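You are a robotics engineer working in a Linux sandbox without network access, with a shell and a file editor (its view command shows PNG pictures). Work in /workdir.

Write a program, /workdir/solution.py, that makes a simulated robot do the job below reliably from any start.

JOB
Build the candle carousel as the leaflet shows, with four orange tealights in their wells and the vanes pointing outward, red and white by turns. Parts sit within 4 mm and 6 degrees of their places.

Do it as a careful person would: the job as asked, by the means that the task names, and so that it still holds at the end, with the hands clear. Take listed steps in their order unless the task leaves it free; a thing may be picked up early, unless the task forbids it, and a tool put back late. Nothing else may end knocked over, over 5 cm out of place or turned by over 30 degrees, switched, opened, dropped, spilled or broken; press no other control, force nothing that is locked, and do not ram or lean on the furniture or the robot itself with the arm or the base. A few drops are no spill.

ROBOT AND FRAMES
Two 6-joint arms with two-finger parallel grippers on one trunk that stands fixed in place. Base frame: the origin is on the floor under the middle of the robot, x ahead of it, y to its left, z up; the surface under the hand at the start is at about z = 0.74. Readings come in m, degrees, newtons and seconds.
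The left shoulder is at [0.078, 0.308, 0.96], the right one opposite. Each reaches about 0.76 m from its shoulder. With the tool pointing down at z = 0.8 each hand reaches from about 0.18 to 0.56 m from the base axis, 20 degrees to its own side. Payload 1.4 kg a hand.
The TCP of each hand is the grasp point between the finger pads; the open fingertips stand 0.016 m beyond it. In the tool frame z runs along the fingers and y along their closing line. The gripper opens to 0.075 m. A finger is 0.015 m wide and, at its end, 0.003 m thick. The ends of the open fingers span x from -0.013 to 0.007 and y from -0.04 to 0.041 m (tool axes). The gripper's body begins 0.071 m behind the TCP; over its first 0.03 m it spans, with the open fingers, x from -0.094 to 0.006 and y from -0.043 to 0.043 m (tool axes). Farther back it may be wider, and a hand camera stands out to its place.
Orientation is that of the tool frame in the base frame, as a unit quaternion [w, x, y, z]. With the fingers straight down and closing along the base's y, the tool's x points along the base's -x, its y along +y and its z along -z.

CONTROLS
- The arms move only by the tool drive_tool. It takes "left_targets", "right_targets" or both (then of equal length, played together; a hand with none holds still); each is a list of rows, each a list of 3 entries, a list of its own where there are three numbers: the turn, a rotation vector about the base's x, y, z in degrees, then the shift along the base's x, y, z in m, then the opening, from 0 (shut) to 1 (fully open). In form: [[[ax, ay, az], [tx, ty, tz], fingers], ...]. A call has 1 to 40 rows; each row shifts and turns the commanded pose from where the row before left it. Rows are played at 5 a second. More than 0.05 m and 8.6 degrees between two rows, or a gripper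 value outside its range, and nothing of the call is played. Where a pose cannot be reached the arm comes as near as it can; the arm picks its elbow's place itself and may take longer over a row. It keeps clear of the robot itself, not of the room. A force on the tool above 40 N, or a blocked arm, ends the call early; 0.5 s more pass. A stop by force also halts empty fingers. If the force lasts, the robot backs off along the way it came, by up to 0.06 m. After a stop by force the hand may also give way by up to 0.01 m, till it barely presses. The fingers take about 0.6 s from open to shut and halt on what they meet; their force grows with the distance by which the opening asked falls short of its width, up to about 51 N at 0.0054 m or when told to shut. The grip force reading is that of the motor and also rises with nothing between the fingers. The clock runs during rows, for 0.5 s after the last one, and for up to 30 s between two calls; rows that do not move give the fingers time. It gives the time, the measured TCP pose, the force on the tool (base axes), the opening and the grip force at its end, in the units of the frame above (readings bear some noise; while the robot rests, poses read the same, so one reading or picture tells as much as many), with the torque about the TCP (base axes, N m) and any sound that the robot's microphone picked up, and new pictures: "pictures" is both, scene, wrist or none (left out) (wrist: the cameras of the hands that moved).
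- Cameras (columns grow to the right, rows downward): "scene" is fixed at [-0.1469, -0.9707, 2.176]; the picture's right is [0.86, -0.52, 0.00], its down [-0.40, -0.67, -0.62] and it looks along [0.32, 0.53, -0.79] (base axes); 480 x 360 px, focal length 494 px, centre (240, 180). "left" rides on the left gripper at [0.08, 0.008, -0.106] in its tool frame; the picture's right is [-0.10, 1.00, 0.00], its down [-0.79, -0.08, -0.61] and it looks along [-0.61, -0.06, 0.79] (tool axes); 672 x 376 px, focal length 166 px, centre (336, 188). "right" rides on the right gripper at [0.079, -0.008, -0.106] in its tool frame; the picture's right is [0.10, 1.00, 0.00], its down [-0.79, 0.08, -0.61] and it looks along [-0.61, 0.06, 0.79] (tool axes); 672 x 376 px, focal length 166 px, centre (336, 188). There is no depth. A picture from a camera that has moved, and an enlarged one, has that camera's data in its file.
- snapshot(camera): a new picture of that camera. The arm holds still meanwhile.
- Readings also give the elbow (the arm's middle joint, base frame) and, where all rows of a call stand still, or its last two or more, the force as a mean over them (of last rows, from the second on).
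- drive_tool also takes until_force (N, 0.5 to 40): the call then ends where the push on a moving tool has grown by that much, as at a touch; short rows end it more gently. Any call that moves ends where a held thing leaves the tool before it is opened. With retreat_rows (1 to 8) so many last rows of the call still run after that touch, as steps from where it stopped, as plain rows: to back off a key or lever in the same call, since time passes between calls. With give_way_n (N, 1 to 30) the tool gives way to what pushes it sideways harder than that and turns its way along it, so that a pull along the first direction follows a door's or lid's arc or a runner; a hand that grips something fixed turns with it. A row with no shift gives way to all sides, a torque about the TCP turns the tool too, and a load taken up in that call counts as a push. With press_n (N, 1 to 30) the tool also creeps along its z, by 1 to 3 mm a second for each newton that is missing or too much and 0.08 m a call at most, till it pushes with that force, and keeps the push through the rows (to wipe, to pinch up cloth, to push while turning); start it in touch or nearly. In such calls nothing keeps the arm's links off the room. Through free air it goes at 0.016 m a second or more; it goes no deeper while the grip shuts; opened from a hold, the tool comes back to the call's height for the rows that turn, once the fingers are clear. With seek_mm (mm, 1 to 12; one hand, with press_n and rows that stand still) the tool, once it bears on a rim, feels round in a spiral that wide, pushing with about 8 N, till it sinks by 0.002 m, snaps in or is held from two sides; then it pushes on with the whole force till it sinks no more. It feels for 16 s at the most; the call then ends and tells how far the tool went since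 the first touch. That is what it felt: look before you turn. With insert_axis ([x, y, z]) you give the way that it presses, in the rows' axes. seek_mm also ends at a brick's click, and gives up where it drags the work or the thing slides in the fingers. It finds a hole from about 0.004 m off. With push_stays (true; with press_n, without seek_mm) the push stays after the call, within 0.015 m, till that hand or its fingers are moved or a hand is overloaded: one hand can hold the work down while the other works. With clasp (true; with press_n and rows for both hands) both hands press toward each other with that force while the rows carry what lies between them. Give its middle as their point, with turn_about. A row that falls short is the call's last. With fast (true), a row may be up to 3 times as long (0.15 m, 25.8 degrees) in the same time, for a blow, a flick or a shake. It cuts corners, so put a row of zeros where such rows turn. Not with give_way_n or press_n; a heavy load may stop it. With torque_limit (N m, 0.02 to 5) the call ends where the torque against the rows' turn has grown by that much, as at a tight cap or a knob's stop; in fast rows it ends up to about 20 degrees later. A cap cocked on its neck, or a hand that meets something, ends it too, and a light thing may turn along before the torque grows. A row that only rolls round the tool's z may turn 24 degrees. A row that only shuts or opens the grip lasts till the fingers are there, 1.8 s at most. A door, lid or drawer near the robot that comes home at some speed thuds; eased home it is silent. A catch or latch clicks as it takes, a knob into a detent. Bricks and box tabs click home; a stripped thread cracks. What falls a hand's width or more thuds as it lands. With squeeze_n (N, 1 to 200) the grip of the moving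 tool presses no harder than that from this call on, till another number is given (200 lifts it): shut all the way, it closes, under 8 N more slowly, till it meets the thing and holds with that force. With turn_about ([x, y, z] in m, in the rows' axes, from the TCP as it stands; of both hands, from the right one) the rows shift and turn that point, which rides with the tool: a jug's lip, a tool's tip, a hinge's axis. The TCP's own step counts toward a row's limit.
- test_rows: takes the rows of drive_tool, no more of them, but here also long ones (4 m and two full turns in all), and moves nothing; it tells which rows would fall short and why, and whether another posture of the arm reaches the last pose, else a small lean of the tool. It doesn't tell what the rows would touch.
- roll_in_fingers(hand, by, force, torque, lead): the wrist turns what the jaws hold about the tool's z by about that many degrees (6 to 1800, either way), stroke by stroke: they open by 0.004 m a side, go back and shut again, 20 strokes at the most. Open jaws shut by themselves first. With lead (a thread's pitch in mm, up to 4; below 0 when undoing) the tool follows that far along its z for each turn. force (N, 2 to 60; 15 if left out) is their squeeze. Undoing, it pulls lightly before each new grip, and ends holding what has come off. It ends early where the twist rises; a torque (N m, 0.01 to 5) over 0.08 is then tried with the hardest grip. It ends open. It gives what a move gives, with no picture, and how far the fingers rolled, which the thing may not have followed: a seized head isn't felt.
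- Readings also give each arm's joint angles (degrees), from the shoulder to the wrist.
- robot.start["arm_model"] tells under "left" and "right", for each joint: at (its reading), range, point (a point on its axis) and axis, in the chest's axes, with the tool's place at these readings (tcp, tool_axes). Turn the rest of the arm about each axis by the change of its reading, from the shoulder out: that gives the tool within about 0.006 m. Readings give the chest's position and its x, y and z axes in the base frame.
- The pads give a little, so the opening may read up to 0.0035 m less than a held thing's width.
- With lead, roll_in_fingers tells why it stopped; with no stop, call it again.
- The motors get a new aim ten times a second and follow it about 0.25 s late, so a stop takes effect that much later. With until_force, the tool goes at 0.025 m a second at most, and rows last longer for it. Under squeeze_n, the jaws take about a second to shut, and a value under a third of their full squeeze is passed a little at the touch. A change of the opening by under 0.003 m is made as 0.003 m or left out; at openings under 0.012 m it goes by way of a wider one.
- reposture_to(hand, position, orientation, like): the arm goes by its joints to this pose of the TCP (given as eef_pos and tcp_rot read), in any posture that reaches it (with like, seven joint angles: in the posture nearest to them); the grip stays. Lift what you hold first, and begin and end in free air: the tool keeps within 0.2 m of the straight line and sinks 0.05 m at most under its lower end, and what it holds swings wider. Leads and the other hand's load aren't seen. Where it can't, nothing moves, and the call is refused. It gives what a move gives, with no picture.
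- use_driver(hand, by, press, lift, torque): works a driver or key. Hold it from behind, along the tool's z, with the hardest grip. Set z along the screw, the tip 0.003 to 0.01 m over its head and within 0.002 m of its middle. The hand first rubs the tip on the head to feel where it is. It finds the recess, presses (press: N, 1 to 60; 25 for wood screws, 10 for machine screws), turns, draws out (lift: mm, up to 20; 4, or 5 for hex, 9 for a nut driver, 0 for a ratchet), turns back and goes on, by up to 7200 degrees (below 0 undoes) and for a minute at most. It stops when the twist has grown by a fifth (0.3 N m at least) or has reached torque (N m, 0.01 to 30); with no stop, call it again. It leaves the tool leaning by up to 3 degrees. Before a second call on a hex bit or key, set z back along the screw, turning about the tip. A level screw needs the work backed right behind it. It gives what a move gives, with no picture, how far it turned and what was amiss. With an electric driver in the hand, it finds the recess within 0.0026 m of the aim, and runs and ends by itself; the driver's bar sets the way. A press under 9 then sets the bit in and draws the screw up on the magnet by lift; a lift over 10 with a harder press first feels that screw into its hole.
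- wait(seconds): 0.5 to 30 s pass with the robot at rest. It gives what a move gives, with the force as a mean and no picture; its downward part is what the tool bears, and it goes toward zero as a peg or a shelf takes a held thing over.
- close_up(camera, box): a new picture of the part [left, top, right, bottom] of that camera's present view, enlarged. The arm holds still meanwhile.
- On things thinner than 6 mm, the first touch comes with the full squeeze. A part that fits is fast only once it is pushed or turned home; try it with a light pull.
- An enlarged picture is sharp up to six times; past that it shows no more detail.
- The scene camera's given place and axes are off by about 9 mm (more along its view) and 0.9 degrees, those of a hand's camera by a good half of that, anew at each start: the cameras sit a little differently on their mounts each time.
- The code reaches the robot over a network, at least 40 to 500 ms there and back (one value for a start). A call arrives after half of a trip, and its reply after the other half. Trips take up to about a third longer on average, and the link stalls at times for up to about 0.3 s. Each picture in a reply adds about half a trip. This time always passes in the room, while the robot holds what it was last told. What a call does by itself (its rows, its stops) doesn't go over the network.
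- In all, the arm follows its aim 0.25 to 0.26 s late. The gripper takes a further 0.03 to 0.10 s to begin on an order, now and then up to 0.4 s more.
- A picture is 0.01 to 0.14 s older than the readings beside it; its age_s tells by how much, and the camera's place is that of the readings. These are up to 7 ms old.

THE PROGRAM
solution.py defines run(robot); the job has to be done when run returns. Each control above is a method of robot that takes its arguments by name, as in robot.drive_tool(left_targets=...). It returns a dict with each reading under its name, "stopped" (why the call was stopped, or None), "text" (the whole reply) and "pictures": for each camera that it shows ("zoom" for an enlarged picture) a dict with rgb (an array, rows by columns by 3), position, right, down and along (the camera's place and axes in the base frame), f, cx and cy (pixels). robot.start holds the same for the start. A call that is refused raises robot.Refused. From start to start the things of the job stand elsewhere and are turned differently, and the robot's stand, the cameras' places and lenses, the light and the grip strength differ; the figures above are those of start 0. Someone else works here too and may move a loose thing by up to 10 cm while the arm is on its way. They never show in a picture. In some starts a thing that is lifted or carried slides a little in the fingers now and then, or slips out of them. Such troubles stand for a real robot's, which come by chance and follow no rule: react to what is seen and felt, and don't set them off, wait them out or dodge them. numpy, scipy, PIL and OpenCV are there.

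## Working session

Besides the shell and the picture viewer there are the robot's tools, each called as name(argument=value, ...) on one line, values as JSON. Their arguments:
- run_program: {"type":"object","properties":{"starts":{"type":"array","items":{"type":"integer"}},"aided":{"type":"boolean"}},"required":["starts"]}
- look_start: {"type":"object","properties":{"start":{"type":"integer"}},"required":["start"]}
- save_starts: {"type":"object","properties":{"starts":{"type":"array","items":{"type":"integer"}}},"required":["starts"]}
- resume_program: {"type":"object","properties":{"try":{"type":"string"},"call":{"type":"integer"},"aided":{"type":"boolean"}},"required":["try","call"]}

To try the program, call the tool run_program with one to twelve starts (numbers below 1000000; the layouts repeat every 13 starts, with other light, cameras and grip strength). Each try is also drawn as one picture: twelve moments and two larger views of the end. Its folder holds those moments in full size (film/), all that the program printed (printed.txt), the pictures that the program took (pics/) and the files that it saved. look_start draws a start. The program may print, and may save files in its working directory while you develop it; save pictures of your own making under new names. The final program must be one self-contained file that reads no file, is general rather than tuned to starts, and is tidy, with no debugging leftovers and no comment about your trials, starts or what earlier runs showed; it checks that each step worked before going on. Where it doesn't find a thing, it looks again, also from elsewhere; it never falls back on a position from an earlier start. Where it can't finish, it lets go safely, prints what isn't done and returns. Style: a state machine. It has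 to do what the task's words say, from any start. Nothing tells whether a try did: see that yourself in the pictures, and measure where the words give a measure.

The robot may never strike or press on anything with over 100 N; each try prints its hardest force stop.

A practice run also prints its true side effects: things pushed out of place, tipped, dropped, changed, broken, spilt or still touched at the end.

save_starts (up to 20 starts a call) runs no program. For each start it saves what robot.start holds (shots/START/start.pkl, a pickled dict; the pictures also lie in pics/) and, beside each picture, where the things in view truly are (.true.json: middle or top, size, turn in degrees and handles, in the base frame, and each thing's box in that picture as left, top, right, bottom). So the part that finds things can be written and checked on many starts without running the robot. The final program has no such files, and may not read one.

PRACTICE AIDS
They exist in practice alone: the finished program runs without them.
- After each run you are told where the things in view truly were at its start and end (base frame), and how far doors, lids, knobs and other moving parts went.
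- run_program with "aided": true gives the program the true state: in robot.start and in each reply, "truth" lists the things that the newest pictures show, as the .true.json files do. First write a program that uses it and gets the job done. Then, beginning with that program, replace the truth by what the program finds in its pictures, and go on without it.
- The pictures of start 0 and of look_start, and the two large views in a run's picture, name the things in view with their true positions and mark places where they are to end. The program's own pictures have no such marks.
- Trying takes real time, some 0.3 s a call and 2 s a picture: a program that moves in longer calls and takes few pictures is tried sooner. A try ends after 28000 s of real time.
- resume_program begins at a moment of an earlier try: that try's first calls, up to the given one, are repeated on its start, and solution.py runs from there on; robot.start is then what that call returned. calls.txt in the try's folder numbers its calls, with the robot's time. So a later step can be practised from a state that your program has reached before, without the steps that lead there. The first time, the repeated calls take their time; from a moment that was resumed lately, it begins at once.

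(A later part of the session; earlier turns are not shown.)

```bash
cd /workdir && cat src/i_skills.py
```

```text
# ---------------------------------------------------------------- what the hands can do

def tolerances(shift, turn, R=np.eye(3)):
    """Weights for an error in pose, from how much of it (mm, degrees) can be borne along the axes of R."""
    return np.linalg.inv(np.sqrt(doubt(shift, turn))) @ np.kron(np.eye(2), R.T)


def about(point, origin, covariance):
    """A covariance that is given at a point, restated at a frame's origin."""
    return carry(origin - point) @ covariance @ carry(origin - point).T


class Hands:
    """The skills of both arms."""

    def __init__(self, robot):
        self.robot, self.scene = robot, Scene(robot)

    def room(self, arm):
        other = self.scene.other(arm)
        return Room(self.scene, arm, (other.q, other.width))

    def travel(self, arm, q):
        if np.isnan(q).any():
            raise Setback(f'the {arm.side} arm cannot reach')
        if np.abs(q - arm.q).max() > 1 * RAD:
            arm.move(self.room(arm).route(q, arm.width, arm.load), 0.03 if arm.held else 0.04)

    def park(self, arm):
        q = arm.solve(home_pose(arm))[0]
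        if np.abs(q - arm.q).max() > 8 * RAD:
            self.travel(arm, q)

    def face(self, arm, point, distance, rate, sights):
        self.travel(arm, vantage(self.scene, arm, point, distance, rate, sights))

    def nearer_arm(self, point):
        return min(self.scene.arms, key=lambda arm: np.linalg.norm(point - arm.shoulder))

    def sight_fingers(self, arm, width):
        """Measures where the fingers are in their camera's view."""
        arm.fingers(width)
        shape = jaws_shape(arm.width / MM)
        tips = apply(arm.T, [(x, y * arm.width / 2, z) for y in (1, -1) for x, z in ((6e-3, FINGERTIP), (6e-3, -0.03))])
        return self.scene.measure(arm, arm.look(tips, 0.02), arm, shape, 0.6)

    def calibrate(self, arm):
        """Looks at the base in very different postures, and at the fingers, to learn the arm's flaws."""
        scene, postures, sighted, widths = self.scene, [arm.q], 0, [0.03, 0.05, 0.075]

        def novelty(ways, q):
            unlike = np.linalg.norm((q[:, None] - np.array(postures)) * (1, 1, 1, 1, 1.2, 0.6), axis=2).min(1)
            return from_above(55)(ways, q) - 3 * np.minimum(unlike, 0.6 + 0.15 * sighted)

        for _ in range(12):
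            self.face(arm, scene.base.middle, 0.26, novelty, [scene.base.sight()])
            postures.append(arm.q)
            sighted += scene.sight_base(arm, scene.look(arm, scene.base, scene.base.corners))
            if widths and self.sight_fingers(arm, widths[-1]):
                widths.pop()
            if sighted >= 6 and not widths:
                break
        if sighted < 4 or len(widths) > 2:
            raise Setback(f'the {arm.side} camera does not make out the base or the fingers')

    def search_spot(self, point, half, ways=(), anywhere=False):
        """Searches a square of the table for all that is missing, from another side than the ways; gives its own."""
        scene, arm = self.scene, self.nearer_arm(point)
        zone = np.array([(point[0] + x, point[1] + y, TABLE + 0.03) for x in (-half, 0, half) for y in (-half, 0, half)])
        self.park(scene.other(arm))
        self.face(arm, zone[4], 0.08 + 1.6 * half, from_above(62, ways, 35), [(zone, None)])
        view = arm.look(zone, 0.01)
        for thing in scene.of_kind(*FLAT):
            if thing.known:
                scene.measure(arm, view, thing, thing.shape, 0.65)
        scene.scan(arm, view, anywhere=anywhere)
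        return unit(zone[4] - view.eye)

    def inspect(self, arm, thing):
        """Looks at a loose thing from near by and from two sides; tells whether it is there."""
        scene, views = self.scene, []
        for _ in range(4):
            ways = [unit(thing.middle - view.eye) for view in views]
            self.face(arm, thing.middle, 0.14 + 0.7 * thing.shape.radius, from_above(52, ways), [thing.sight()])
            view = scene.look(arm, thing, thing.corners, 0.02)
            guesses = [thing.T] + scene.guesses(view, thing, apply(thing.T, thing.kind.heart))
            mark, T = max((scene.judge(thing, T, [view] + (views[-2:] + [view]) * bool(views)) for T in guesses), key=lambda m: m[0])
            note('inspect', thing.kind.name, round(mark, 2))
            if mark < 0.7 * thing.kind.mark:
                return False
            T = thing.kind.nearest(T, thing.T)
            thing.reset(T, None, doubt(2, 3) if views else scene.first_doubt(thing.kind, view, T))
            views.append(view)
            if scene.measure(arm, view, thing, thing.shape) and len(views) > 1 and mark > thing.kind.mark - 0.02 * len(views):
                return True
        return False

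    def look_round(self, arm, part):
        """Makes sure of the loose things near a part; those that have gone are no longer known."""
        scene, balls = self.scene, self.room(arm).balls
        near = [t for t in scene.loose() if t.known and t is not part and np.linalg.norm(t.middle - part.middle) < 0.13]
        view = arm.look(np.vstack([t.corners for t in near])) if near else None
        for thing in near:
            points, _ = thing.sight()
            if view.inside(view.project(points)[0]).all() and hidden_share(scene, arm, arm.T, balls, points, thing) < 0.25:
                thing.known = scene.track(arm, view, thing, doubt(3, 6))

    def reach_in(self, arm, part, grip, opening, guide, slack):
        """Brings the open fingers to a grip on the part, with the camera on the guide: the part or what bears it."""
        arm.fingers(opening)
        self.travel(arm, arm.solve(backed(part.T @ grip.G, STANDOFF))[0])
        for distance in (0.014, 0):
            if not self.scene.track(arm, self.scene.look(arm, guide, guide.corners), guide, slack):
                raise Setback(f'the {guide.kind.name} is not where it was')
            arm.glide(backed(part.T @ grip.G, distance))
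        for _ in range(6):
            if not arm.nudge(arm.T[:3, 3], gap(arm.T, part.T @ grip.G), tolerances((1.2, 1.5, 1), 4, arm.T[:3, :3])):
                break

    def take(self, arm, part, grip):
        """Shuts the fingers on the part."""
        self.reach_in(arm, part, grip, grip.wide, part, doubt(2, 3))
        note('grasp', arm, part, grip)
        arm.fingers(0, part.kind.squeeze)
        note('width', round(arm.width / MM, 1), round(grip.width / MM, 1))
        if not grip.fits(arm.width):
            arm.fingers(grip.wide)
            part.loosen(doubt(4, 8))
            raise Setback(f'the fingers missed the {part.kind.name}')

    def own(self, arm, part, grip):
        """From now on the part rides in the hand, centred and squared by the pads."""
        part.attach(arm)
        pinch = apply(part.local @ grip.G, (0, 0, FINGERTIP - 0.004))
        across = EY * np.sign(grip.G[1, 1]) if grip.askew and arm.width < 0.0095 else grip.G[:3, 1]
        local = turn_about(pinch, swing(part.local[:3, :3] @ across, EY)) @ part.local
        local = shifted(local, -pinch[1] * EY)
        covariance = doubt(2, 10) if grip.askew else doubt((1.2, 0.4, 1.2), (1.2, 3, 1.2))
        part.reset(local, arm, about(pinch, local[:3, 3], covariance))
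        arm.held, arm.grip = part, grip

    def feel_held(self, arm):
        if not arm.grip.fits(arm.width):
            raise Setback(f'the {arm.held.kind.name} is no longer in the grip')

    def sight_held(self, arm, view, holder, tries=20):
        """Measures the part in the holder's hand, which may have slid in the fingers; more tries search farther."""
        part = holder.held
        slide = doubt(3, 15) if holder.grip.askew else doubt((4, 0.6, 4), (3, 10, 3))
        return self.scene.track(arm, view, part, about(FINGERTIP * EZ, part.local[:3, 3], slide * tries / 20), tries)

    def check_held(self, arm):
        """After a move: the part is still in the hand, and where. If need be, the other camera comes to look."""
        scene, part, helper = self.scene, arm.held, self.scene.other(arm)
        self.feel_held(arm)
        part.loosen(about(FINGERTIP * EZ, part.local[:3, 3], doubt((0.4, 0.1, 0.4), (0.3, 0.8, 0.3))))
        view = scene.look(arm, part, part.corners, 0.012)
        if self.sight_held(arm, view, arm) or self.sight_held(arm, view, arm, 80):
            return
        self.face(helper, part.middle, 0.18, from_above(30, [unit(part.middle - view.eye)]), [part.sight()])
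        if not self.sight_held(helper, scene.look(helper, part, part.corners, 0.03), arm, 120):
            raise Vanished(f'the {part.kind.name} does not show in the hand')

    def pick_up(self, arm, part, grip):
        self.take(arm, part, grip)
        self.own(arm, part, grip)
        arm.glide(shifted(arm.T, STANDOFF * EZ), 0.006, wholly=False)
        self.check_held(arm)

    def pass_on(self, giver, grip, meeting):
        """Hands the held part to the other arm."""
        taker, part = self.scene.other(giver), giver.held
        self.park(taker)
        self.travel(giver, giver.solve(meeting)[0])
        self.check_held(giver)
        self.take(taker, part, grip)
        giver.fingers(giver.grip.loose)
        self.own(taker, part, grip)
        giver.held = None
        giver.withdraw()
        self.park(giver)
        self.check_held(taker)

    def sight_host(self, arm, view, host):
        if host in self.scene.of_kind(*PLAY):
            return self.scene.track(arm, view, host, PLAY[host.kind])
        return self.scene.measure(arm, view, host, host.shape)

    def watch(self, arm, holder, seat):
        """One picture of the held part at its seat; tells whether both were made out."""
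        scene, part, host = self.scene, holder.held, seat.host
        near = [p for p in part.corners if np.linalg.norm(p - seat.mouth) < 0.13]
        view = scene.look(arm, host, [*near, *(seat.mouth + 0.035 * np.vstack([np.eye(3), -np.eye(3)]))])
        found = self.sight_host(arm, view, host)
        if self.sight_held(arm, view, holder) and found:
            return True
        if host.kind is BASE and not found:
            scene.sight_base(arm, scene.look(arm, host, host.corners, 0.08))
        return False

    def steer(self, arm, seat, spin, height, weights):
        """One step that takes the held part toward that height over its seated pose; tells whether one was needed.
        Through the mouth it goes on the slant that the shoulder gives alone, which leaves the other joints exact."""
        part, (_, points, axes) = arm.held, arm.chain.links(arm.q)
        tip, slant = apply(part.T, seat.tip), cross(axes[1], seat.mouth - points[1])
        shear = np.eye(6)
        shear[:2, 2] = -slant[:2] / slant[2] * (height > seat.depth - 0.005)
        T = shifted(seat.raised(height) @ spin, (EZ - shear[:3, 2]) * (height - seat.depth + 0.0005))
        step = carry(tip - part.T[:3, 3]) @ gap(part.T, T)
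        note('steer', round((height - seat.depth) / MM), shear @ step / np.repeat([MM, RAD], 3))
        return arm.nudge(tip, step, weights @ shear)

    def line_up(self, arm, seat, spin):
        """Brings the part's tip to just over the mouth of its seat. One camera alone is unsure of depth,
        so the other arm's camera watches from the side."""
        part, helper = arm.held, self.scene.other(arm)
        self.park(helper)
        self.travel(arm, arm.solve(seat.raised(seat.depth + HOVER) @ spin @ inv(part.local))[0])
        self.check_held(arm)
        self.watch(arm, arm, seat)
        weights = tolerances((seat.leeway, seat.leeway, 2), (1.5, 1.5, 2 if part.kind in VANES else 30))
        ways, seen, height = [unit(seat.mouth - arm.camera.T[:3, 3])], False, 0.006
        for _ in range(10):
            if not seen:
                sights = [thing.sight(seat.mouth) for thing in (part, seat.host)]
                self.face(helper, seat.mouth + 0.008 * EZ, 0.15, from_above(30, ways[:1], 75, ways[1:]), sights)
                ways.append(unit(seat.mouth - helper.camera.T[:3, 3]))
            seen = self.watch(helper, arm, seat)
            self.watch(arm, arm, seat)
            if self.off_axis(seat, part) > 0.025:
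                raise Setback(f'the place for the {part.kind.name} is not where it was')
            steps = 0
            while seen and steps < 9 and self.steer(arm, seat, spin, seat.depth + height, weights):
                steps += 1
            if steps:
                arm.relax()
            elif seen and height < 0.006:
                return
            height = 0.004 if seen else height
        raise Setback(f'the {part.kind.name} cannot be lined up with its place')

    def height_over(self, seat, part):
        return (apply(inv(seat.T) @ part.T, seat.tip) - seat.tip)[2]

    def off_axis(self, seat, part):
        return np.linalg.norm(apply(inv(seat.T) @ part.T, seat.tip)[:2])

    def lower(self, arm, seat, spin):
        """Lowers the lined-up part into its seat, till it is home or goes no farther."""
        part, stalls = arm.held, 0
        note('enter', arm, part, seat)
        while stalls < 4 and self.height_over(seat, part) > seat.fall + 0.0005:
            height = self.height_over(seat, part)
            inside = seat.depth - height
            goal = max(min(height - 0.8 * min(inside, 0.025), seat.depth) - 0.003, seat.fall - 0.0015)
            leeway = max(seat.leeway, 1.2 * (inside > 0.002))
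            self.steer(arm, seat, spin, goal, tolerances((leeway, leeway, 0.7), (2, 2, 3 if part.kind in VANES else 30)))
            self.feel_held(arm)
            stalls += self.height_over(seat, part) > 0.7 * height + 0.3 * goal
        note('pushed', arm, part, seat)
        arm.relax()

    def insert(self, arm, seat, spin):
        """Lowers the part until the cameras show it home."""
        part = arm.held
        for _ in range(3):
            self.lower(arm, seat, spin)
            if seat.host.kind in PLAY:
                seat.host.loosen(PLAY[seat.host.kind] / 4)
            for eye in (self.scene.other(arm), arm):
                self.watch(eye, arm, seat)
            note('pushed', arm, part, seat)
            height = self.height_over(seat, part)
            if height < min(seat.fall + 0.0018, seat.depth - 0.0015):
                return
            if height > seat.depth - 0.0015:
                break
        raise Setback(f'the {part.kind.name} does not go in')

    def let_go(self, arm, host=None):
        part, arm.held = arm.held, None
        part.attach(host)
        part.loosen(doubt(1.5, 3))
        arm.fingers(arm.grip.loose)
        arm.withdraw()

    def lay_down(self, arm):
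        self.park(self.scene.other(arm))
        T = resting_place(self.scene, arm)
        self.travel(arm, arm.solve(shifted(T, STANDOFF * EZ))[0])
        arm.glide(T, 0.005)
        self.let_go(arm)

    def sits(self, seat, part):
        """Whether the part is believed to be in its seat, within the play that it has there."""
        shift = np.linalg.norm(apply(part.T, seat.tip) - apply(seat.T, seat.tip))
        turn = part.kind.turn_between(part.T, seat.T) if part.kind in VANES else angle(part.T[:3, 2], seat.T[:3, 2])
        note('seated', part, seat, (shift / MM, turn / RAD))
        return shift < (0.0035 if part.kind is TREE else 0.0028) and turn < 5.5 * RAD

    def confirm(self, seat, part):
        """Looks whether a part sits in its seat: first from where the hands are, then from other sides."""
        scene, ways = self.scene, []
        for attempt in range(3):
            seen = 0
            for arm in scene.arms:
                if attempt:
                    rate = from_above(40, ways[-1:], 60, ways[:-1])
                    self.face(arm, part.middle, 0.13 + 0.7 * part.shape.radius, rate, [part.sight(), seat.host.sight(seat.mouth)])
                view = scene.look(arm, part, [*part.corners, *(seat.mouth + 0.04 * np.vstack([np.eye(3), -np.eye(3)]))])
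                ways.append(unit(part.middle - view.eye))
                self.sight_host(arm, view, seat.host)
                seen += scene.track(arm, view, part, doubt(2, 5))
            if seen and self.sits(seat, part):
                return True
            if not seen and part.kind in VANES:
                self.sight_rotor(self.scene.arms[attempt % 2], seat.host)
        return False

    def sight_rotor(self, arm, hub):
        """Finds how the hub is turned: roughly from its vanes, then from its sockets."""
        scene, vanes = self.scene, [t for t in self.scene.of_kind(*VANES) if t.parent is hub]
        rim = np.array([hub.T[:3, 3] + 0.105 * heading(a) for a in np.arange(12) * math.pi / 6])
        self.face(arm, hub.T[:3, 3], 0.19, from_above(55), [(rim, None), hub.sight()])
        view, masks = arm.look(rim), [(jaws(a.width).pieces + PALM.pieces[:2], a.T) for a in scene.arms]

        def agreement(spin):
            with hub.supposed_turned(spin):
                return sum(likeness(view, vane.kind, vane.T, masks) for vane in vanes) - 0.03 * abs(spin)

        spin = max(np.arange(-180, 180, 4) * RAD, key=agreement)
        note('rotor', round(spin / RAD), round(agreement(spin), 2), len(vanes))
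        hub.local = hub.local @ pose(rot(EZ * spin))
        hub.loosen(PLAY[HUB])
        if not self.sight_host(arm, view, hub):
            raise Setback('the hub is not made out')

    def turn_hub(self, hub, turn):
        """Straddles a seated vane with open fingers and swings the hub round by it, as far as the arm can."""
        arm, vane, grip, reach = fork_for(self.scene, hub, turn)
        note('fork', arm.side, round(turn / RAD), round(reach / RAD))
        self.park(self.scene.other(arm))
        self.reach_in(arm, vane, grip, grip.loose, hub, PLAY[HUB])
        arm.move(list(arm.solve(swept(vane.T @ grip.G, hub, reach)[1][1:])[0]), 0.008)
        hub.local = hub.local @ pose(rot(EZ * (reach - np.sign(reach) * 5 * RAD)))
        arm.withdraw()
        self.sight_rotor(arm, hub)
```

```bash
cd /workdir && cat src/j_job.py
```

```text
# ---------------------------------------------------------------- the job, as a state machine

def seats_of(scene):
    """All places, in the leaflet's order of steps."""
    base, spindle, hub = (scene.of_kind(kind)[0] for kind in (BASE, SPINDLE, HUB))
    return [[Seat(TEALIGHT, base, well, 0, 6.2, 0.6, 3) for well in WELLS],
            [Seat(SPINDLE, base, (0, 0, 0), 0, 20, 1.0, 0.5)],
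            [Seat(TREE, spindle, (0, 0, 150), 0, 130, 1.3, 1.5)],
            [Seat(HUB, spindle, (0, 0, 150), -30, 17, 1.0, 0.5)],
            [Seat(VANES[k % 2], hub, SOCKET_RADIUS * heading(a), -13.5, 13.5, 0.7, turn=a) for k, a in enumerate(SOCKETS)],
            [Seat(FINIAL, hub, (0, 0, 0), -10, 10, 0.9)]]


class Job(Hands):
    """Each state is a method that gives the next state, or None at the end."""

    MOST_SETBACKS, MOST_IN_A_ROW = 60, 14

    def __init__(self, robot):
        super().__init__(robot)
        self.steps, self.hub = seats_of(self.scene), self.scene.of_kind(HUB)[0]
        self.uncalibrated = list(self.scene.arms)
        self.arm = self.part = self.seats = self.seat = self.spin = self.turn = self.trouble = None
        self.shunned, self.last_seen = {thing: [] for thing in self.scene.things}, {}
        self.setbacks = self.in_a_row = self.with_this_grip = self.turns = self.reviews = 0

    def run(self, state):
        while state:
            note('state', self, state)
            try:
                state = state()
            except (Setback, self.robot.Refused) as trouble:
                note('setback', trouble)
                self.trouble, self.setbacks, self.in_a_row = trouble, self.setbacks + 1, self.in_a_row + 1
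                hopeless = self.setbacks > self.MOST_SETBACKS or self.in_a_row > self.MOST_IN_A_ROW
                state = self.finish if hopeless else self.recover

    def open_seats(self, kind=None):
        """The empty places of the first step that isn't done."""
        for step in self.steps:
            if not all(seat.part for seat in step):
                return [seat for seat in step if not seat.part and kind in (None, seat.kind)]
        return []

    def spots(self, thing):
        """Squares of the table in which to look for a thing, the likeliest first: middle, half size, off the boards too."""
        base = self.scene.base.middle
        if thing.kind is LEAFLET:
            yield from [(base + (0.2, 0, 0), 0.18, False)] * 2
            return
        if thing in self.last_seen:
            yield from [(self.last_seen[thing], half, True) for half in (0.13, 0.07, 0.17)]
        for x, y, half in [(0, 0, 0.17)] + [(x, y, 0.11) for x in (-0.11, 0.11) for y in (-0.08, 0.08)] + [(0, 0, 0.17)]:
            yield self.scene.beside_base(thing.kind) + (x, y, 0), half, self.scene.surveyed
        if thing.kind not in FLAT:
            side = np.sign(self.scene.beside_base(thing.kind)[1] - base[1])
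            for y, x in itertools.product((0, 0.22, 0.44, -0.22, -0.44), (0.35, 0.57)):
                yield np.array([x, base[1] + y * side, TABLE]), 0.12, True

    def search(self, thing):
        ways = {}
        for point, half, anywhere in self.spots(thing):
            if not thing.known:
                with contextlib.suppress(Setback):
                    ways.setdefault(half, []).append(self.search_spot(point, half, ways.get(half, [])[-1:], anywhere))

    def lose(self, thing):
        thing.attach(None)
        thing.known, self.last_seen[thing] = False, np.array([*thing.middle[:2], TABLE])

    def get_bearings(self):
        """Finds the base, and learns on it how each arm and its camera truly stand."""
        scene, arm = self.scene, self.uncalibrated[0]
        for each in sorted(scene.arms, key=lambda a: -a.sign * a.T[1, 3]):
            self.park(each)
        lookout = (0.33, (0.25, 0.15, 0.33)[self.in_a_row % 3] * arm.sign, 1.06)
        self.travel(arm, arm.solve(pose(frame(-EZ, -EX) @ rot(-EY * 15 * RAD), lookout))[0])
        arm.cast = arm.view(self.robot.snapshot(camera=arm.side)['pictures'][arm.side]).table_cast(WORK_AREA[130:300, 80:170])
        view = arm.look([(x, y * arm.sign, TABLE) for x in (0.33, 0.62) for y in (-0.2, 0.3)], 0)
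        if scene.base.known:
            scene.sight_base(arm, view)
        else:
            scene.scan(arm, view, [BASE])
        if not scene.base.known:
            raise Setback('the base is not found')
        self.calibrate(arm)
        self.uncalibrated.pop(0)
        return self.get_bearings if self.uncalibrated else self.survey

    def survey(self):
        scene = self.scene
        for thing in sorted(scene.things, key=lambda t: t.kind is LEAFLET):
            self.search(thing)
        note('missing', [t.kind.name for t in scene.things if not t.known])
        note('things', scene)
        scene.surveyed = True
        return self.choose

    def options(self, seats, loose):
        """Ways to go on, the best first: hand-overs, a limit to the cost, a turn of the hub, seats and a part.
        The wells are filled from the far side, as the hand leans over the near ones."""
        shoulder = self.nearer_arm(loose[0].middle).shoulder
        seats = sorted(seats, key=lambda seat: -np.linalg.norm(seat.mouth - shoulder))
        turnable = seats[0].kind in VANES and len(seats) < 6 and self.turns < 5
        turns = sorted(range(-150, 181, 30), key=abs) if turnable else [0]
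        for depth, limit in ((0, 1.8), (0, np.inf), (1, np.inf), (2, np.inf)):
            for turn, seat, part in itertools.product(turns, seats, loose):
                if part.kind is seat.kind:
                    yield depth, limit + 0.5 * (turn == 0), turn * RAD, seat, part

    def choose(self):
        """Settles on the next part and its seat."""
        scene, seats = self.scene, self.open_seats()
        if not seats:
            return self.review
        needed = [t for t in scene.loose() if t.kind in [seat.kind for seat in seats]]
        for thing in needed:
            self.search(thing)
        loose = sorted((t for t in needed if t.known), key=lambda t: (len(self.shunned[t]), t.middle[0]))
        if not loose:
            self.in_a_row += 4
            raise Setback(f'the {needed[0].kind.name} is not found')
        planners = {part: Planner(scene, part, self.shunned[part]) for part in loose}
        for depth, limit, turn, seat, part in self.options(seats, loose):
            with self.hub.supposed_turned(turn):
                plan = planners[part].toward([seat]).pick((depth,))
            if plan and plan[0] < limit:
                note('plan', part.kind.name, depth, round(plan[0], 2), round(turn / RAD), plan[1].side)
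                self.part, self.seats, self.turn = part, [seat], turn
                return self.turn_rotor if turn else self.locate
        self.part, self.seats = loose[self.in_a_row % len(loose)], None
        return self.locate

    def turn_rotor(self):
        self.turns += 1
        self.turn_hub(self.hub, self.turn)
        return self.choose

    def locate(self):
        """Takes a close look at the part and at what lies round it."""
        part, arm = self.part, self.nearer_arm(self.part.middle)
        self.park(self.scene.other(arm))
        if not self.inspect(arm, part):
            self.lose(part)
            raise Setback(f'the {part.kind.name} is not where it was')
        note('things', self.scene, part)
        known = [t for t in self.scene.loose() if t.known]
        self.look_round(arm, part)
        for thing in known:
            if not thing.known:
                note('gone', thing.kind.name)
                self.lose(thing)
                self.search(thing)
        return self.pick

    def pick(self):
        part = self.part
        planner = Planner(self.scene, part, self.shunned[part])
        for self.seats in filter(None, (self.seats, self.open_seats(part.kind))):
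            plan = planner.toward(self.seats).pick()
            if plan:
                break
        else:
            raise Setback(f'no grip is found for the {part.kind.name}')
        _, self.arm, grip = plan
        self.shunned[part].append(grip.source.G)
        self.with_this_grip = 0
        self.park(self.scene.other(self.arm))
        self.pick_up(self.arm, part, grip)
        return self.carry

    def carry(self):
        """Goes to the seat if the grip will do for that; else passes the part to the other hand."""
        arm, part = self.arm, self.part
        square = arm.grip.askew and abs(part.local[1, 1]) > 0.99
        held = Grip(inv(part.local), min(arm.grip.width, arm.width + 0.003), good=arm.grip.good or square)
        planner = Planner(self.scene, part)
        for seats in (self.seats, self.open_seats(part.kind)):
            cost, j = planner.toward(seats).fittings(arm, [held], 2.5).best(0)
            if held.good and cost < np.inf:
                self.seat, self.spin = planner.places[j]
                return self.fit
        meeting = planner.hand_over(arm, held, 1) or planner.hand_over(arm, held, 2)
        if not meeting:
            return self.put_aside
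        self.pass_on(arm, *meeting[1:])
        self.arm, self.with_this_grip = self.scene.other(arm), self.with_this_grip + 0.5
        return self.carry if self.with_this_grip < 4 else self.put_aside

    def put_aside(self):
        """Lays the part down, so as to take it up in a better way."""
        self.lay_down(self.arm)
        raise Setback(f'the {self.part.kind.name} had to be laid down')

    def fit(self):
        self.line_up(self.arm, self.seat, self.spin)
        self.insert(self.arm, self.seat, self.spin)
        self.let_go(self.arm, self.seat.host)
        return self.check

    def check(self):
        part, seat = self.part, self.seat
        seat.part = part.seat = None
        if not self.confirm(seat, part):
            part.attach(None)
            raise Setback(f'the {part.kind.name} does not sit in its place')
        seat.part, part.seat = part, seat
        self.in_a_row = self.turns = 0
        return self.review if self.reviews and not self.open_seats() else self.choose

    def review(self):
        """Looks the whole carousel over; what is not clearly in its place gets a closer check."""
        scene, ways = self.scene, []
        self.reviews += 1
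        unsure = [seat for step in self.steps for seat in step if seat.kind not in (SPINDLE, HUB)]
        middle = (self.hub.middle + scene.base.middle) / 2
        for arm, elevation in zip(scene.arms * 2, (55, 55, 30, 30)):
            if unsure:
                self.park(scene.other(arm))
                self.face(arm, middle, 0.25, from_above(elevation, ways, 40), [seat.part.sight() for seat in unsure])
                view = arm.look(np.vstack([seat.part.corners for seat in unsure] + [self.hub.corners]), 0.015)
                ways.append(unit(middle - view.eye))
                scene.measure(arm, view, scene.base, scene.base.shape)
                self.sight_host(arm, view, self.hub)
                unsure = [s for s in unsure if not (scene.track(arm, view, s.part, doubt(1, 2)) and self.sits(s, s.part))]
        note('unsure', [s.kind.name for s in unsure])
        if unsure and self.reviews < 4:
            self.seat, self.part = unsure[0], unsure[0].part
            return self.check
        return self.finish

    def recover(self):
        """After a setback: finds out what the hands have, draws them clear, and takes the job up again."""
        scene, part = self.scene, self.part
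        for arm in scene.arms:
            arm.relax()
        holder = next((arm for arm in scene.arms if arm.held), None)
        if holder and (not holder.grip.fits(holder.width) or (isinstance(self.trouble, Vanished) and holder.width < 0.003)):
            holder.held = None
            self.lose(part)
            holder.fingers(holder.grip.loose)
        for arm in scene.arms:
            if not arm.held and self.room(arm).slack(arm.q, arm.width) < 0.004:
                with contextlib.suppress(Setback):
                    arm.withdraw()
        if holder and holder.held:
            self.arm, self.with_this_grip = holder, self.with_this_grip + 1
            if self.seat and self.seat.kind is part.kind and self.off_axis(self.seat, part) < 0.02:
                rise = self.seat.depth + HOVER - self.height_over(self.seat, part)
                holder.glide(shifted(holder.T, np.clip(rise, 0.002, 0.16) * self.seat.T[:3, 2]), 0.006, wholly=False)
            return self.carry if self.with_this_grip < 4 else self.put_aside
        if self.uncalibrated or not scene.surveyed:
            return self.get_bearings if self.uncalibrated else self.survey
        if part and part.parent and not part.seat:
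            return self.check
        if any(seat.part for seat in self.steps[4]) and self.in_a_row % 3:
            self.sight_rotor(scene.arms[self.in_a_row % 2], self.hub)
        return self.choose

    def finish(self):
        """Lays down what is still held, takes the hands away, and tells what isn't done."""
        for arm in sorted(self.scene.arms, key=lambda arm: not arm.held):
            for step in [self.lay_down] * bool(arm.held) + [self.park]:
                with contextlib.suppress(Setback, self.robot.Refused):
                    step(arm)
        missing = [seat.kind.name for step in self.steps for seat in step if not seat.part]
        print(f'Not in place: {", ".join(missing)} ({self.trouble}).' if missing else 'The carousel is built.')


def run(robot):
    job = Job(robot)
    job.run(job.get_bearings)
```

```bash
cd /workdir && cat src/g_scene.py src/e_belief.py src/d_grips.py
```

```text
# ---------------------------------------------------------------- the scene

INVENTORY = list(FLAT) + [HUB, TREE] + [TEALIGHT] * 4 + [FINIAL, SPINDLE] + list(VANES) * 3
WARM = ('wood', 'wax', 'brass')
GRID = 0.003
WORK_AREA = np.stack(np.meshgrid(np.arange(0.1, 0.8, GRID), np.arange(-0.62, 0.66, GRID), TABLE + 0.02), -1)[:, :, 0]


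class Scene:
    """Both arms and all things, kept up to date from the hand cameras."""

    def __init__(self, robot):
        self.belief = Belief()
        self.arms = [Arm(robot, side, self.belief) for side in ('left', 'right')]
        self.things = [Thing(self.belief, kind) for kind in INVENTORY]
        self.base, self.surveyed = self.things[0], False

    def of_kind(self, *kinds):
        return [t for t in self.things if t.kind in kinds]

    def loose(self):
        return [t for t in self.things if t.kind not in FLAT and not t.seat]

    def other(self, arm):
        return self.arms[arm is self.arms[0]]

    def blockers(self, *skip):
        found = [(t.shape, t.T) for t in self.things if t.known and t not in skip]
        return found + [(s, arm.T) for arm in self.arms if arm not in skip for s in (jaws(arm.width), PALM)]

    def masks(self, kind, skip=None):
        """What has to be left out of a picture before the kind's colour is judged."""
        alike = WARM if kind.colour in WARM else (kind.colour,)
        masks = [(jaws(arm.width).pieces + PALM.pieces[:2], arm.T) for arm in self.arms]
        for t in self.things:
            if t.known and t is not skip and (t.kind.colour in alike or kind in BOARDS or t.kind is LEAFLET):
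                masks.append((t.shape.pieces, t.T))
            elif t.known and t.kind in BOARDS and kind.colour in WARM[:2]:
                masks.append((t.shape.pieces[1:], t.T))
        return masks

    def look(self, arm, node, points, border=0.006):
        """A picture of some points of the node, wide enough for what is in doubt."""
        H = node.against(arm.camera)
        return arm.look(points, border + 2 * math.sqrt(np.trace(H[:3] @ self.belief.P @ H[:3].T)))

    def weigh(self, arm, node, fit):
        """Corrects the belief by a fit, unless the two are too far apart for both to be right."""
        step, H = gap(node.T, fit.T), fit.rows @ node.against(arm.camera)
        values, turn = fit.values + fit.rows @ step, np.linalg.norm(step[3:])
        bend = doubt(turn * (0.1 * turn + 0.5 * np.linalg.norm(step[:3])) / MM, 0.3 * turn ** 2 / RAD)
        noise = fit.noise + fit.rows @ bend @ fit.rows.T
        fit.surprise = values @ np.linalg.solve(H @ self.belief.P @ H.T + noise, values)
        if fit.surprise > 45:
            return False
        self.belief.correct(H, values, noise * max(1.0, fit.surprise / 12))
        fit.view.C = arm.camera.T
        return True

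    def measure(self, arm, view, node, shape, least=0.55):
        """Fits the shape where the node is thought to be; tells whether the picture bears that out."""
        view.C, H = arm.camera.T, node.against(arm.camera)
        fit = Fit(view, shape, node.T, H @ self.belief.P @ H.T * 1.5 + doubt(0.2, 0.2), self.blockers(node))
        note('before', node)
        good = fit.support >= least and fit.shown > 0.12 and self.weigh(arm, node, fit)
        note('measure', arm.side, node, good, fit)
        return good

    def track(self, arm, view, thing, slack, tries=20):
        """Measures a thing that may have shifted by slack (a covariance in its parent's axes), if it is still there."""
        if self.measure(arm, view, thing, thing.shape, 0.75):
            return True
        H, kind = thing.against(arm.camera), thing.kind
        covariance = H @ self.belief.P @ H.T + thing.axes() @ slack @ thing.axes().T + doubt(1.5, 0.5)
        blockers, masks = self.blockers(thing), self.masks(kind, thing)
        steps = RANDOM.multivariate_normal(np.zeros(6), covariance, tries) * np.linspace(0, 1.3, tries)[:, None]
        fits = [Fit(view, thing.shape, nudged(thing.T, step), covariance / 2, blockers) for step in steps]
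        fits = sorted(fits, key=lambda fit: -fit.support)[:6]
        mark, fit = max(((fit.support + 0.2 * likeness(view, kind, fit.T, masks), fit) for fit in fits), key=lambda m: m[0])
        note('track', kind.name, round(mark, 2), round(fit.support, 2), gap(thing.T, fit.T) / np.repeat([MM, RAD], 3))
        if mark < 0.55 or fit.shown < 0.12:
            return False
        seen = inv(view.C) @ kind.nearest(fit.T, thing.T)
        if self.weigh_again(arm, view, thing, seen):
            return True
        if mark < 0.72:
            return False
        thing.loosen(slack)
        arm.unsettle(np.full(6, 0.7))
        return self.weigh_again(arm, view, thing, seen)

    def seeds(self, view, kind, skip=None):
        """Places where the picture has a spot of the kind's colour and size that nothing known explains."""
        if kind is LEAFLET:
            return [self.base.middle + (x, y, -0.003) for x, y in ((0.22, 0.03), (0.3, -0.05))]
        if kind in BOARDS:
            return [p for p in [self.beside_base(kind)] if view.inside(view.project(p)[0])]
        field = ramp(view.field(kind.colour, WORK_AREA, self.masks(kind, skip)), 0.35, 0.9)
        size = kind.blob / GRID
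        spots = cv2.GaussianBlur(field, (0, 0), size) - cv2.GaussianBlur(field, (0, 0), 2.2 * size)
        peaks = (spots == ndimage.maximum_filter(spots, int(kind.span / GRID))) & (spots > 0.12)
        return WORK_AREA[peaks][np.argsort(-spots[peaks])]

    def first_doubt(self, kind, view, T):
        """How well a silhouette tells the pose: well across the line of sight, poorly along it."""
        if kind in FLAT:
            return doubt(12, 5) if kind is BASE else doubt([14, 14, 4], [1, 1, 4])
        ray = unit(apply(T, kind.heart) - view.eye)
        covariance = doubt(2, 11)
        covariance[:3, :3] += np.outer(ray, ray) * (0.008 / min(ray[2], -0.4)) ** 2
        lever = carry(T[:3, 3] - apply(T, kind.heart))
        return lever @ covariance @ lever.T

    def guesses(self, view, thing, point):
        kind, floor = thing.kind, TABLE + (0 if thing.kind in FLAT else 0.006)
        if self.base.known and kind not in FLAT:
            top = view.on_level(view.project(point)[0], self.base.T[2, 3])
            floor = top[2] if np.abs(apply(inv(self.base.T), top)).max() < 0.075 else floor
        match = Match(view, kind, point, self.masks(kind, thing), 0.8 if kind in BOARDS else 0.6)
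        return match.guesses(floor, 8 if kind.folds == 1 else 4)

    def board_of(self, kind):
        return self.of_kind(VANE_BOARD if kind in VANES + (VANE_BOARD,) else SPINDLE_BOARD)[0]

    def beside_base(self, kind):
        """Roughly where the kind's board lies: the vanes come on the right of the base, the other parts on its left."""
        board = self.board_of(kind)
        return board.middle if board.known else self.base.middle + (0, -0.27 if board.kind is VANE_BOARD else 0.29, 0)

    def likely(self, kind, point):
        """Whether the point is on or near the board on which the kind comes."""
        board = self.board_of(kind)
        return kind in FLAT or (board.known and (np.abs(apply(inv(board.T), point))[:2] < (0.23, 0.19)).all())

    def judge(self, thing, T, views, covariance=None):
        """Refines a guess in each of the pictures in turn; gives how well they bear it out, and the result."""
        kind, marks, blockers, masks = thing.kind, [], self.blockers(thing), self.masks(thing.kind, thing)
        covariance = self.first_doubt(kind, views[0], T) if covariance is None else covariance
        for view in views:
            fit = Fit(view, kind.shape, T, covariance, blockers)
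            marks.append(math.sqrt(fit.support * max(likeness(view, kind, fit.T, masks), 0)))
            T, covariance = fit.T, fit.covariance + doubt(1.5, 1.5)
        return np.mean(marks), T

    def adopt(self, arm, view, thing, T, covariance=None):
        """Takes the thing to be where a search of the picture has found it."""
        T = thing.kind.nearest(T, thing.T)
        seen = inv(view.C) @ T
        if thing.kind in FLAT:
            level = pose(frame(EZ, T[:3, 0]), [*T[:2, 3], TABLE - thing.shape.corners[:, 2].min()])
            thing.reset(level, None, doubt([40, 40, 0.1 if thing is self.base else 1], [0.03, 0.03, 10]))
        else:
            thing.reset(T, None, covariance)
        thing.known = True
        self.weigh_again(arm, view, thing, seen)
        return True

    def weigh_again(self, arm, view, thing, seen):
        """Weighs a pose in the camera's frame that may be far from the belief, in two goes."""
        for _ in range(2):
            fit = Fit(view, thing.shape, view.C @ seen, doubt(2, 2), self.blockers(thing))
            if not fit.support or not self.weigh(arm, thing, fit):
                return False
        return True

    def find(self, arm, view, thing, points):
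        """Searches the picture round the points for the thing; points that lead nowhere are used up.
        One picture tells poorly how a thing leans, so the free holes of its rack are tried first."""
        kind, board = thing.kind, self.board_of(thing.kind)
        for T in [board.T @ place for place in RACKED.get(kind, []) if board.known]:
            if not any(t.known and np.linalg.norm(t.T[:3, 3] - T[:3, 3]) < 0.015 for t in self.loose()):
                mark, T = self.judge(thing, T, [view], doubt(3, 2))
                note('find', 'racked', kind.name, round(mark, 2))
                if mark > kind.mark * (1 if kind in VANES else 0.65):
                    return self.adopt(arm, view, thing, T, doubt(4, 3))
        while points:
            marks = [self.judge(thing, T, [view]) for T in self.guesses(view, thing, points.pop(0))]
            mark, T = max(marks, key=lambda m: m[0], default=(0, None))
            note('find', kind.name, round(mark, 2), T if T is None else apply(T, kind.heart))
            if mark > kind.mark:
                return self.adopt(arm, view, thing, T, 2 * self.first_doubt(kind, view, T))
        return False

    def sight_base(self, arm, view):
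        """Measures the base, which ties the arms together, also where it shows far from where it is expected."""
        base = self.base
        if self.measure(arm, view, base, base.shape, 0.7):
            return True
        marks = [self.judge(base, T, [view]) for p in self.seeds(view, BASE, base)[:2] for T in self.guesses(view, base, p)]
        mark, T = max(marks, key=lambda m: m[0], default=(0, None))
        note('base again', round(mark, 2))
        if mark < BASE.mark:
            return False
        if not self.weigh_again(arm, view, base, inv(view.C) @ BASE.nearest(T, base.T)):
            self.adopt(arm, view, base, T)
        return True

    def scan(self, arm, view, kinds=INVENTORY, anywhere=False):
        """Looks in the picture for the things that are missing."""
        for kind in dict.fromkeys(kinds):
            missing = [t for t in self.of_kind(kind) if not t.known]
            points = self.seeds(view, kind) if missing else []
            points = [p for p in points if anywhere or self.likely(kind, p)][:len(missing) + 3]
            for thing in missing:
                if self.find(arm, view, thing, points):
                    points = [p for p in points if np.linalg.norm(p - thing.middle) > 0.6 * kind.span]


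# ---------------------------------------------------------------- what is known, and how well

class Setback(Exception):
    """A step did not work out."""


class Vanished(Setback):
    """A thing is not to be seen where it should be."""


class Belief:
    """One Kalman filter over the flaws of both arms and the poses of all things."""

    def __init__(self):
        self.P, self.members = np.zeros((0, 0)), []

    def enrol(self, member, covariance):
        n = len(self.P)
        self.P = block_diag(self.P, covariance)
        self.members.append(member)
        return slice(n, len(self.P))

    def correct(self, H, values, noise):
        PH = self.P @ H.T
        gain = PH @ np.linalg.inv(H @ PH + noise)
        self.P = self.P - gain @ PH.T
        self.P = (self.P + self.P.T) / 2
        for member in self.members:
            member.absorb(gain[member.slot] @ values)

    def fade(self, slot, keep, covariance):
        """Keeps only that share of what is known of the slot, and adds new doubt."""
        self.P[slot] *= np.reshape(keep, (-1, 1))
        self.P[:, slot] *= keep
        self.P[slot, slot] += covariance


class Node:
    """A frame that rides on a parent frame, or stands in the room if it has none."""

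    def __init__(self, belief, local, parent, covariance):
        self.belief, self.local, self.parent = belief, local, parent
        self.slot = belief.enrol(self, covariance)

    @property
    def T(self):
        return self.parent.T @ self.local if self.parent else self.local

    def absorb(self, step):
        self.local = nudged(self.local, step)

    def own_jacobian(self):
        return np.eye(6)

    def jacobian(self, point):
        """How the filter's state shifts this frame at a point of the room, and turns it."""
        J = self.parent.jacobian(point) if self.parent else np.zeros((6, len(self.belief.P)))
        J[:, self.slot] += carry(point - self.T[:3, 3]) @ self.axes() @ self.own_jacobian()
        return J

    def axes(self):
        return np.kron(np.eye(2), self.parent.T[:3, :3] if self.parent else np.eye(3))

    def against(self, other):
        """The jacobian of this frame as seen from another."""
        point = self.T[:3, 3]
        return self.jacobian(point) - (other.jacobian(point) if other else 0)

    def attach(self, parent):
        """From now on the frame rides on that parent."""
        T, J, M = self.T, self.against(parent), np.eye(len(self.belief.P))
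        self.parent, self.local = parent, inv(parent.T) @ T if parent else T
        M[self.slot] = self.axes().T @ J
        self.belief.P = M @ self.belief.P @ M.T

    def reset(self, local, parent, covariance):
        self.local, self.parent = local, parent
        self.belief.fade(self.slot, 0.0, covariance)

    def loosen(self, covariance):
        self.belief.fade(self.slot, 1.0, covariance)

    @contextlib.contextmanager
    def supposed_turned(self, spin):
        """For planning: as if the frame had turned about its z axis."""
        local, self.local = self.local, self.local @ pose(rot(EZ * spin))
        try:
            yield
        finally:
            self.local = local


class Thing(Node):
    """One thing of the job. seat is its place once it has been put there."""

    def __init__(self, belief, kind):
        super().__init__(belief, np.eye(4), None, doubt(1, 1))
        self.kind, self.shape = kind, kind.shape
        self.known, self.seat = False, None

    @property
    def middle(self):
        return apply(self.T, self.shape.middle)

    @property
    def corners(self):
        return apply(self.T, self.shape.corners)

    def sight(self, point=None, radius=0.05):
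        """Points that stand for the thing (near a point) when a view of it is planned, and the thing."""
        P = apply(self.T, np.vstack([self.shape.skin, self.shape.rows[::3, :3]]))
        P = P if point is None else P[np.linalg.norm(P - point, axis=1) < radius]
        return P[RANDOM.permutation(len(P))[:60]], self


# ---------------------------------------------------------------- ways to hold the parts

class Grip:
    """The tool's pose in the frame of a part that it holds, across a width. good tells if it will do for fitting.
    A grip that is askew takes the part by its edges; the pads may then turn it square."""

    def __init__(self, G, width, cost=0.0, good=True, askew=False, source=None):
        self.G, self.width, self.cost, self.good, self.askew, self.source = G, width, cost, good, askew, source or self

    def turned(self, spin):
        return Grip(pose(rot(EZ * spin)) @ self.G, self.width, self.cost, self.good, self.askew, self.source)

    def fits(self, width):
        """Whether fingers that have shut to this width can have the part between them."""
        return (0.008 if self.askew else self.width) - 0.004 < width < self.width + 0.005

    @property
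    def wide(self):
        """The opening with which the fingers come."""
        return min(OPEN, self.width + 0.014)

    @property
    def loose(self):
        """The opening with which they go."""
        return min(OPEN, self.width + 0.009)


def grips_at(shape, point, closing, way, width, bite, pitches, cost=0.0, good=True, askew=False):
    """Grips on a point that lies bite (mm) deep between the pads, pitched about the closing line from way."""
    found = []
    for sense, pitch in itertools.product((1, -1), pitches):
        R = frame(way, sense * cross(closing, way)) @ rot(-EY * pitch * RAD)
        G = pose(R, np.array(point) * MM - R @ (-0.0005, 0, FINGERTIP - bite * MM))
        if min(clearance(jaws_shape(round(width + 1.5)), G, shape, np.eye(4), 0.01), clearance(PALM, G, shape, np.eye(4), 0.01) - 0.006) > 0:
            found.append(Grip(G, width * MM, cost + (wrap(pitch - 25, 360) / 60) ** 2 * good, good and -10 <= pitch <= 65, askew))
    return found


def round_grips(kind, *bands):
    """Grips across a round part; a band gives height, width, bite and cost."""
    pitches = sorted({*range(-20, 66, 10), *range(-165, 181, 15)} - {-15, 15, 45})
    grips = [g for h, width, bite, cost in bands for g in grips_at(kind.shape, (0, 0, h), EY, -EZ, width, bite, pitches, cost)]
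    return [g for g in grips if g.G[1, 1] > 0]


def vane_grips():
    shape, blade = RED_VANE.shape, rot(BLADE_PITCH * EX)
    grips = []
    for x, z, bite, cost in ((11, 7, 4, 0), (16, 7, 4, 0.1), (3, 7, 4, 0.2), (13, 9, 3, 0.4)):
        grips += grips_at(shape, (x, 0, z), EY, -EZ, 8, bite, range(-165, 181, 15), cost)
    for way in (EY, -EY):
        grips += grips_at(shape, (15, 0, 6.25), EZ, way, 12.5, 3.5, range(-45, 46, 15), 0.5, False)
        grips += grips_at(shape, (0, 0, -6), EX, way, 8, 3, range(-60, 61, 20), 1.0, False)
        grips += grips_at(shape, blade @ (64, -8 * way[1], 0) + BLADE_AXIS * EZ, blade[:, 2], blade @ way, 2.2, 7,
                          range(-40, 41, 20), 0.4, False)
    for roll in np.array([-65, -50, -35, -20, 20, 35, 50, 65]) * RAD:
        R, width = rot(roll * EX), 8 * math.cos(roll) + 12.5 * abs(math.sin(roll))
        grips += grips_at(shape, (14, 0, 6.25), R[:, 1], -R[:, 2], width, 6, range(-40, 41, 20), 1.5 + abs(roll), False, True)
    return grips + grips_at(shape, (72, 0, BLADE_AXIS), blade[:, 2], -EX, 2.2, 7, range(-40, 41, 20), 0.3, False)


@functools.lru_cache(maxsize=None)
def grips_of(kind):
    if kind in VANES:
        return vane_grips() if kind is RED_VANE else grips_of(RED_VANE)
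    return round_grips(kind, *{
        TEALIGHT: [(11.5, 38, 3, 0), (13, 38, 2.5, 0.4)],
        SPINDLE: [(55, 6, 9, 0), (75, 6, 9, 0), (95, 6, 9, 0.2), (120, 6, 9, 0.6)],
        TREE: [(51, 30, 3, 0.1), (35, 40, 3, 0.1), (18, 50, 6, 0), (66.5, 20, 3, 0.6)],
        HUB: [(-12, 59.8, 7, 0), (-7, 59.8, 5, 0.2)],
        FINIAL: [(13, 16, 6, 0.2), (18, 16, 5, 0), (22, 16, 4, 0.3)]}[kind])
```

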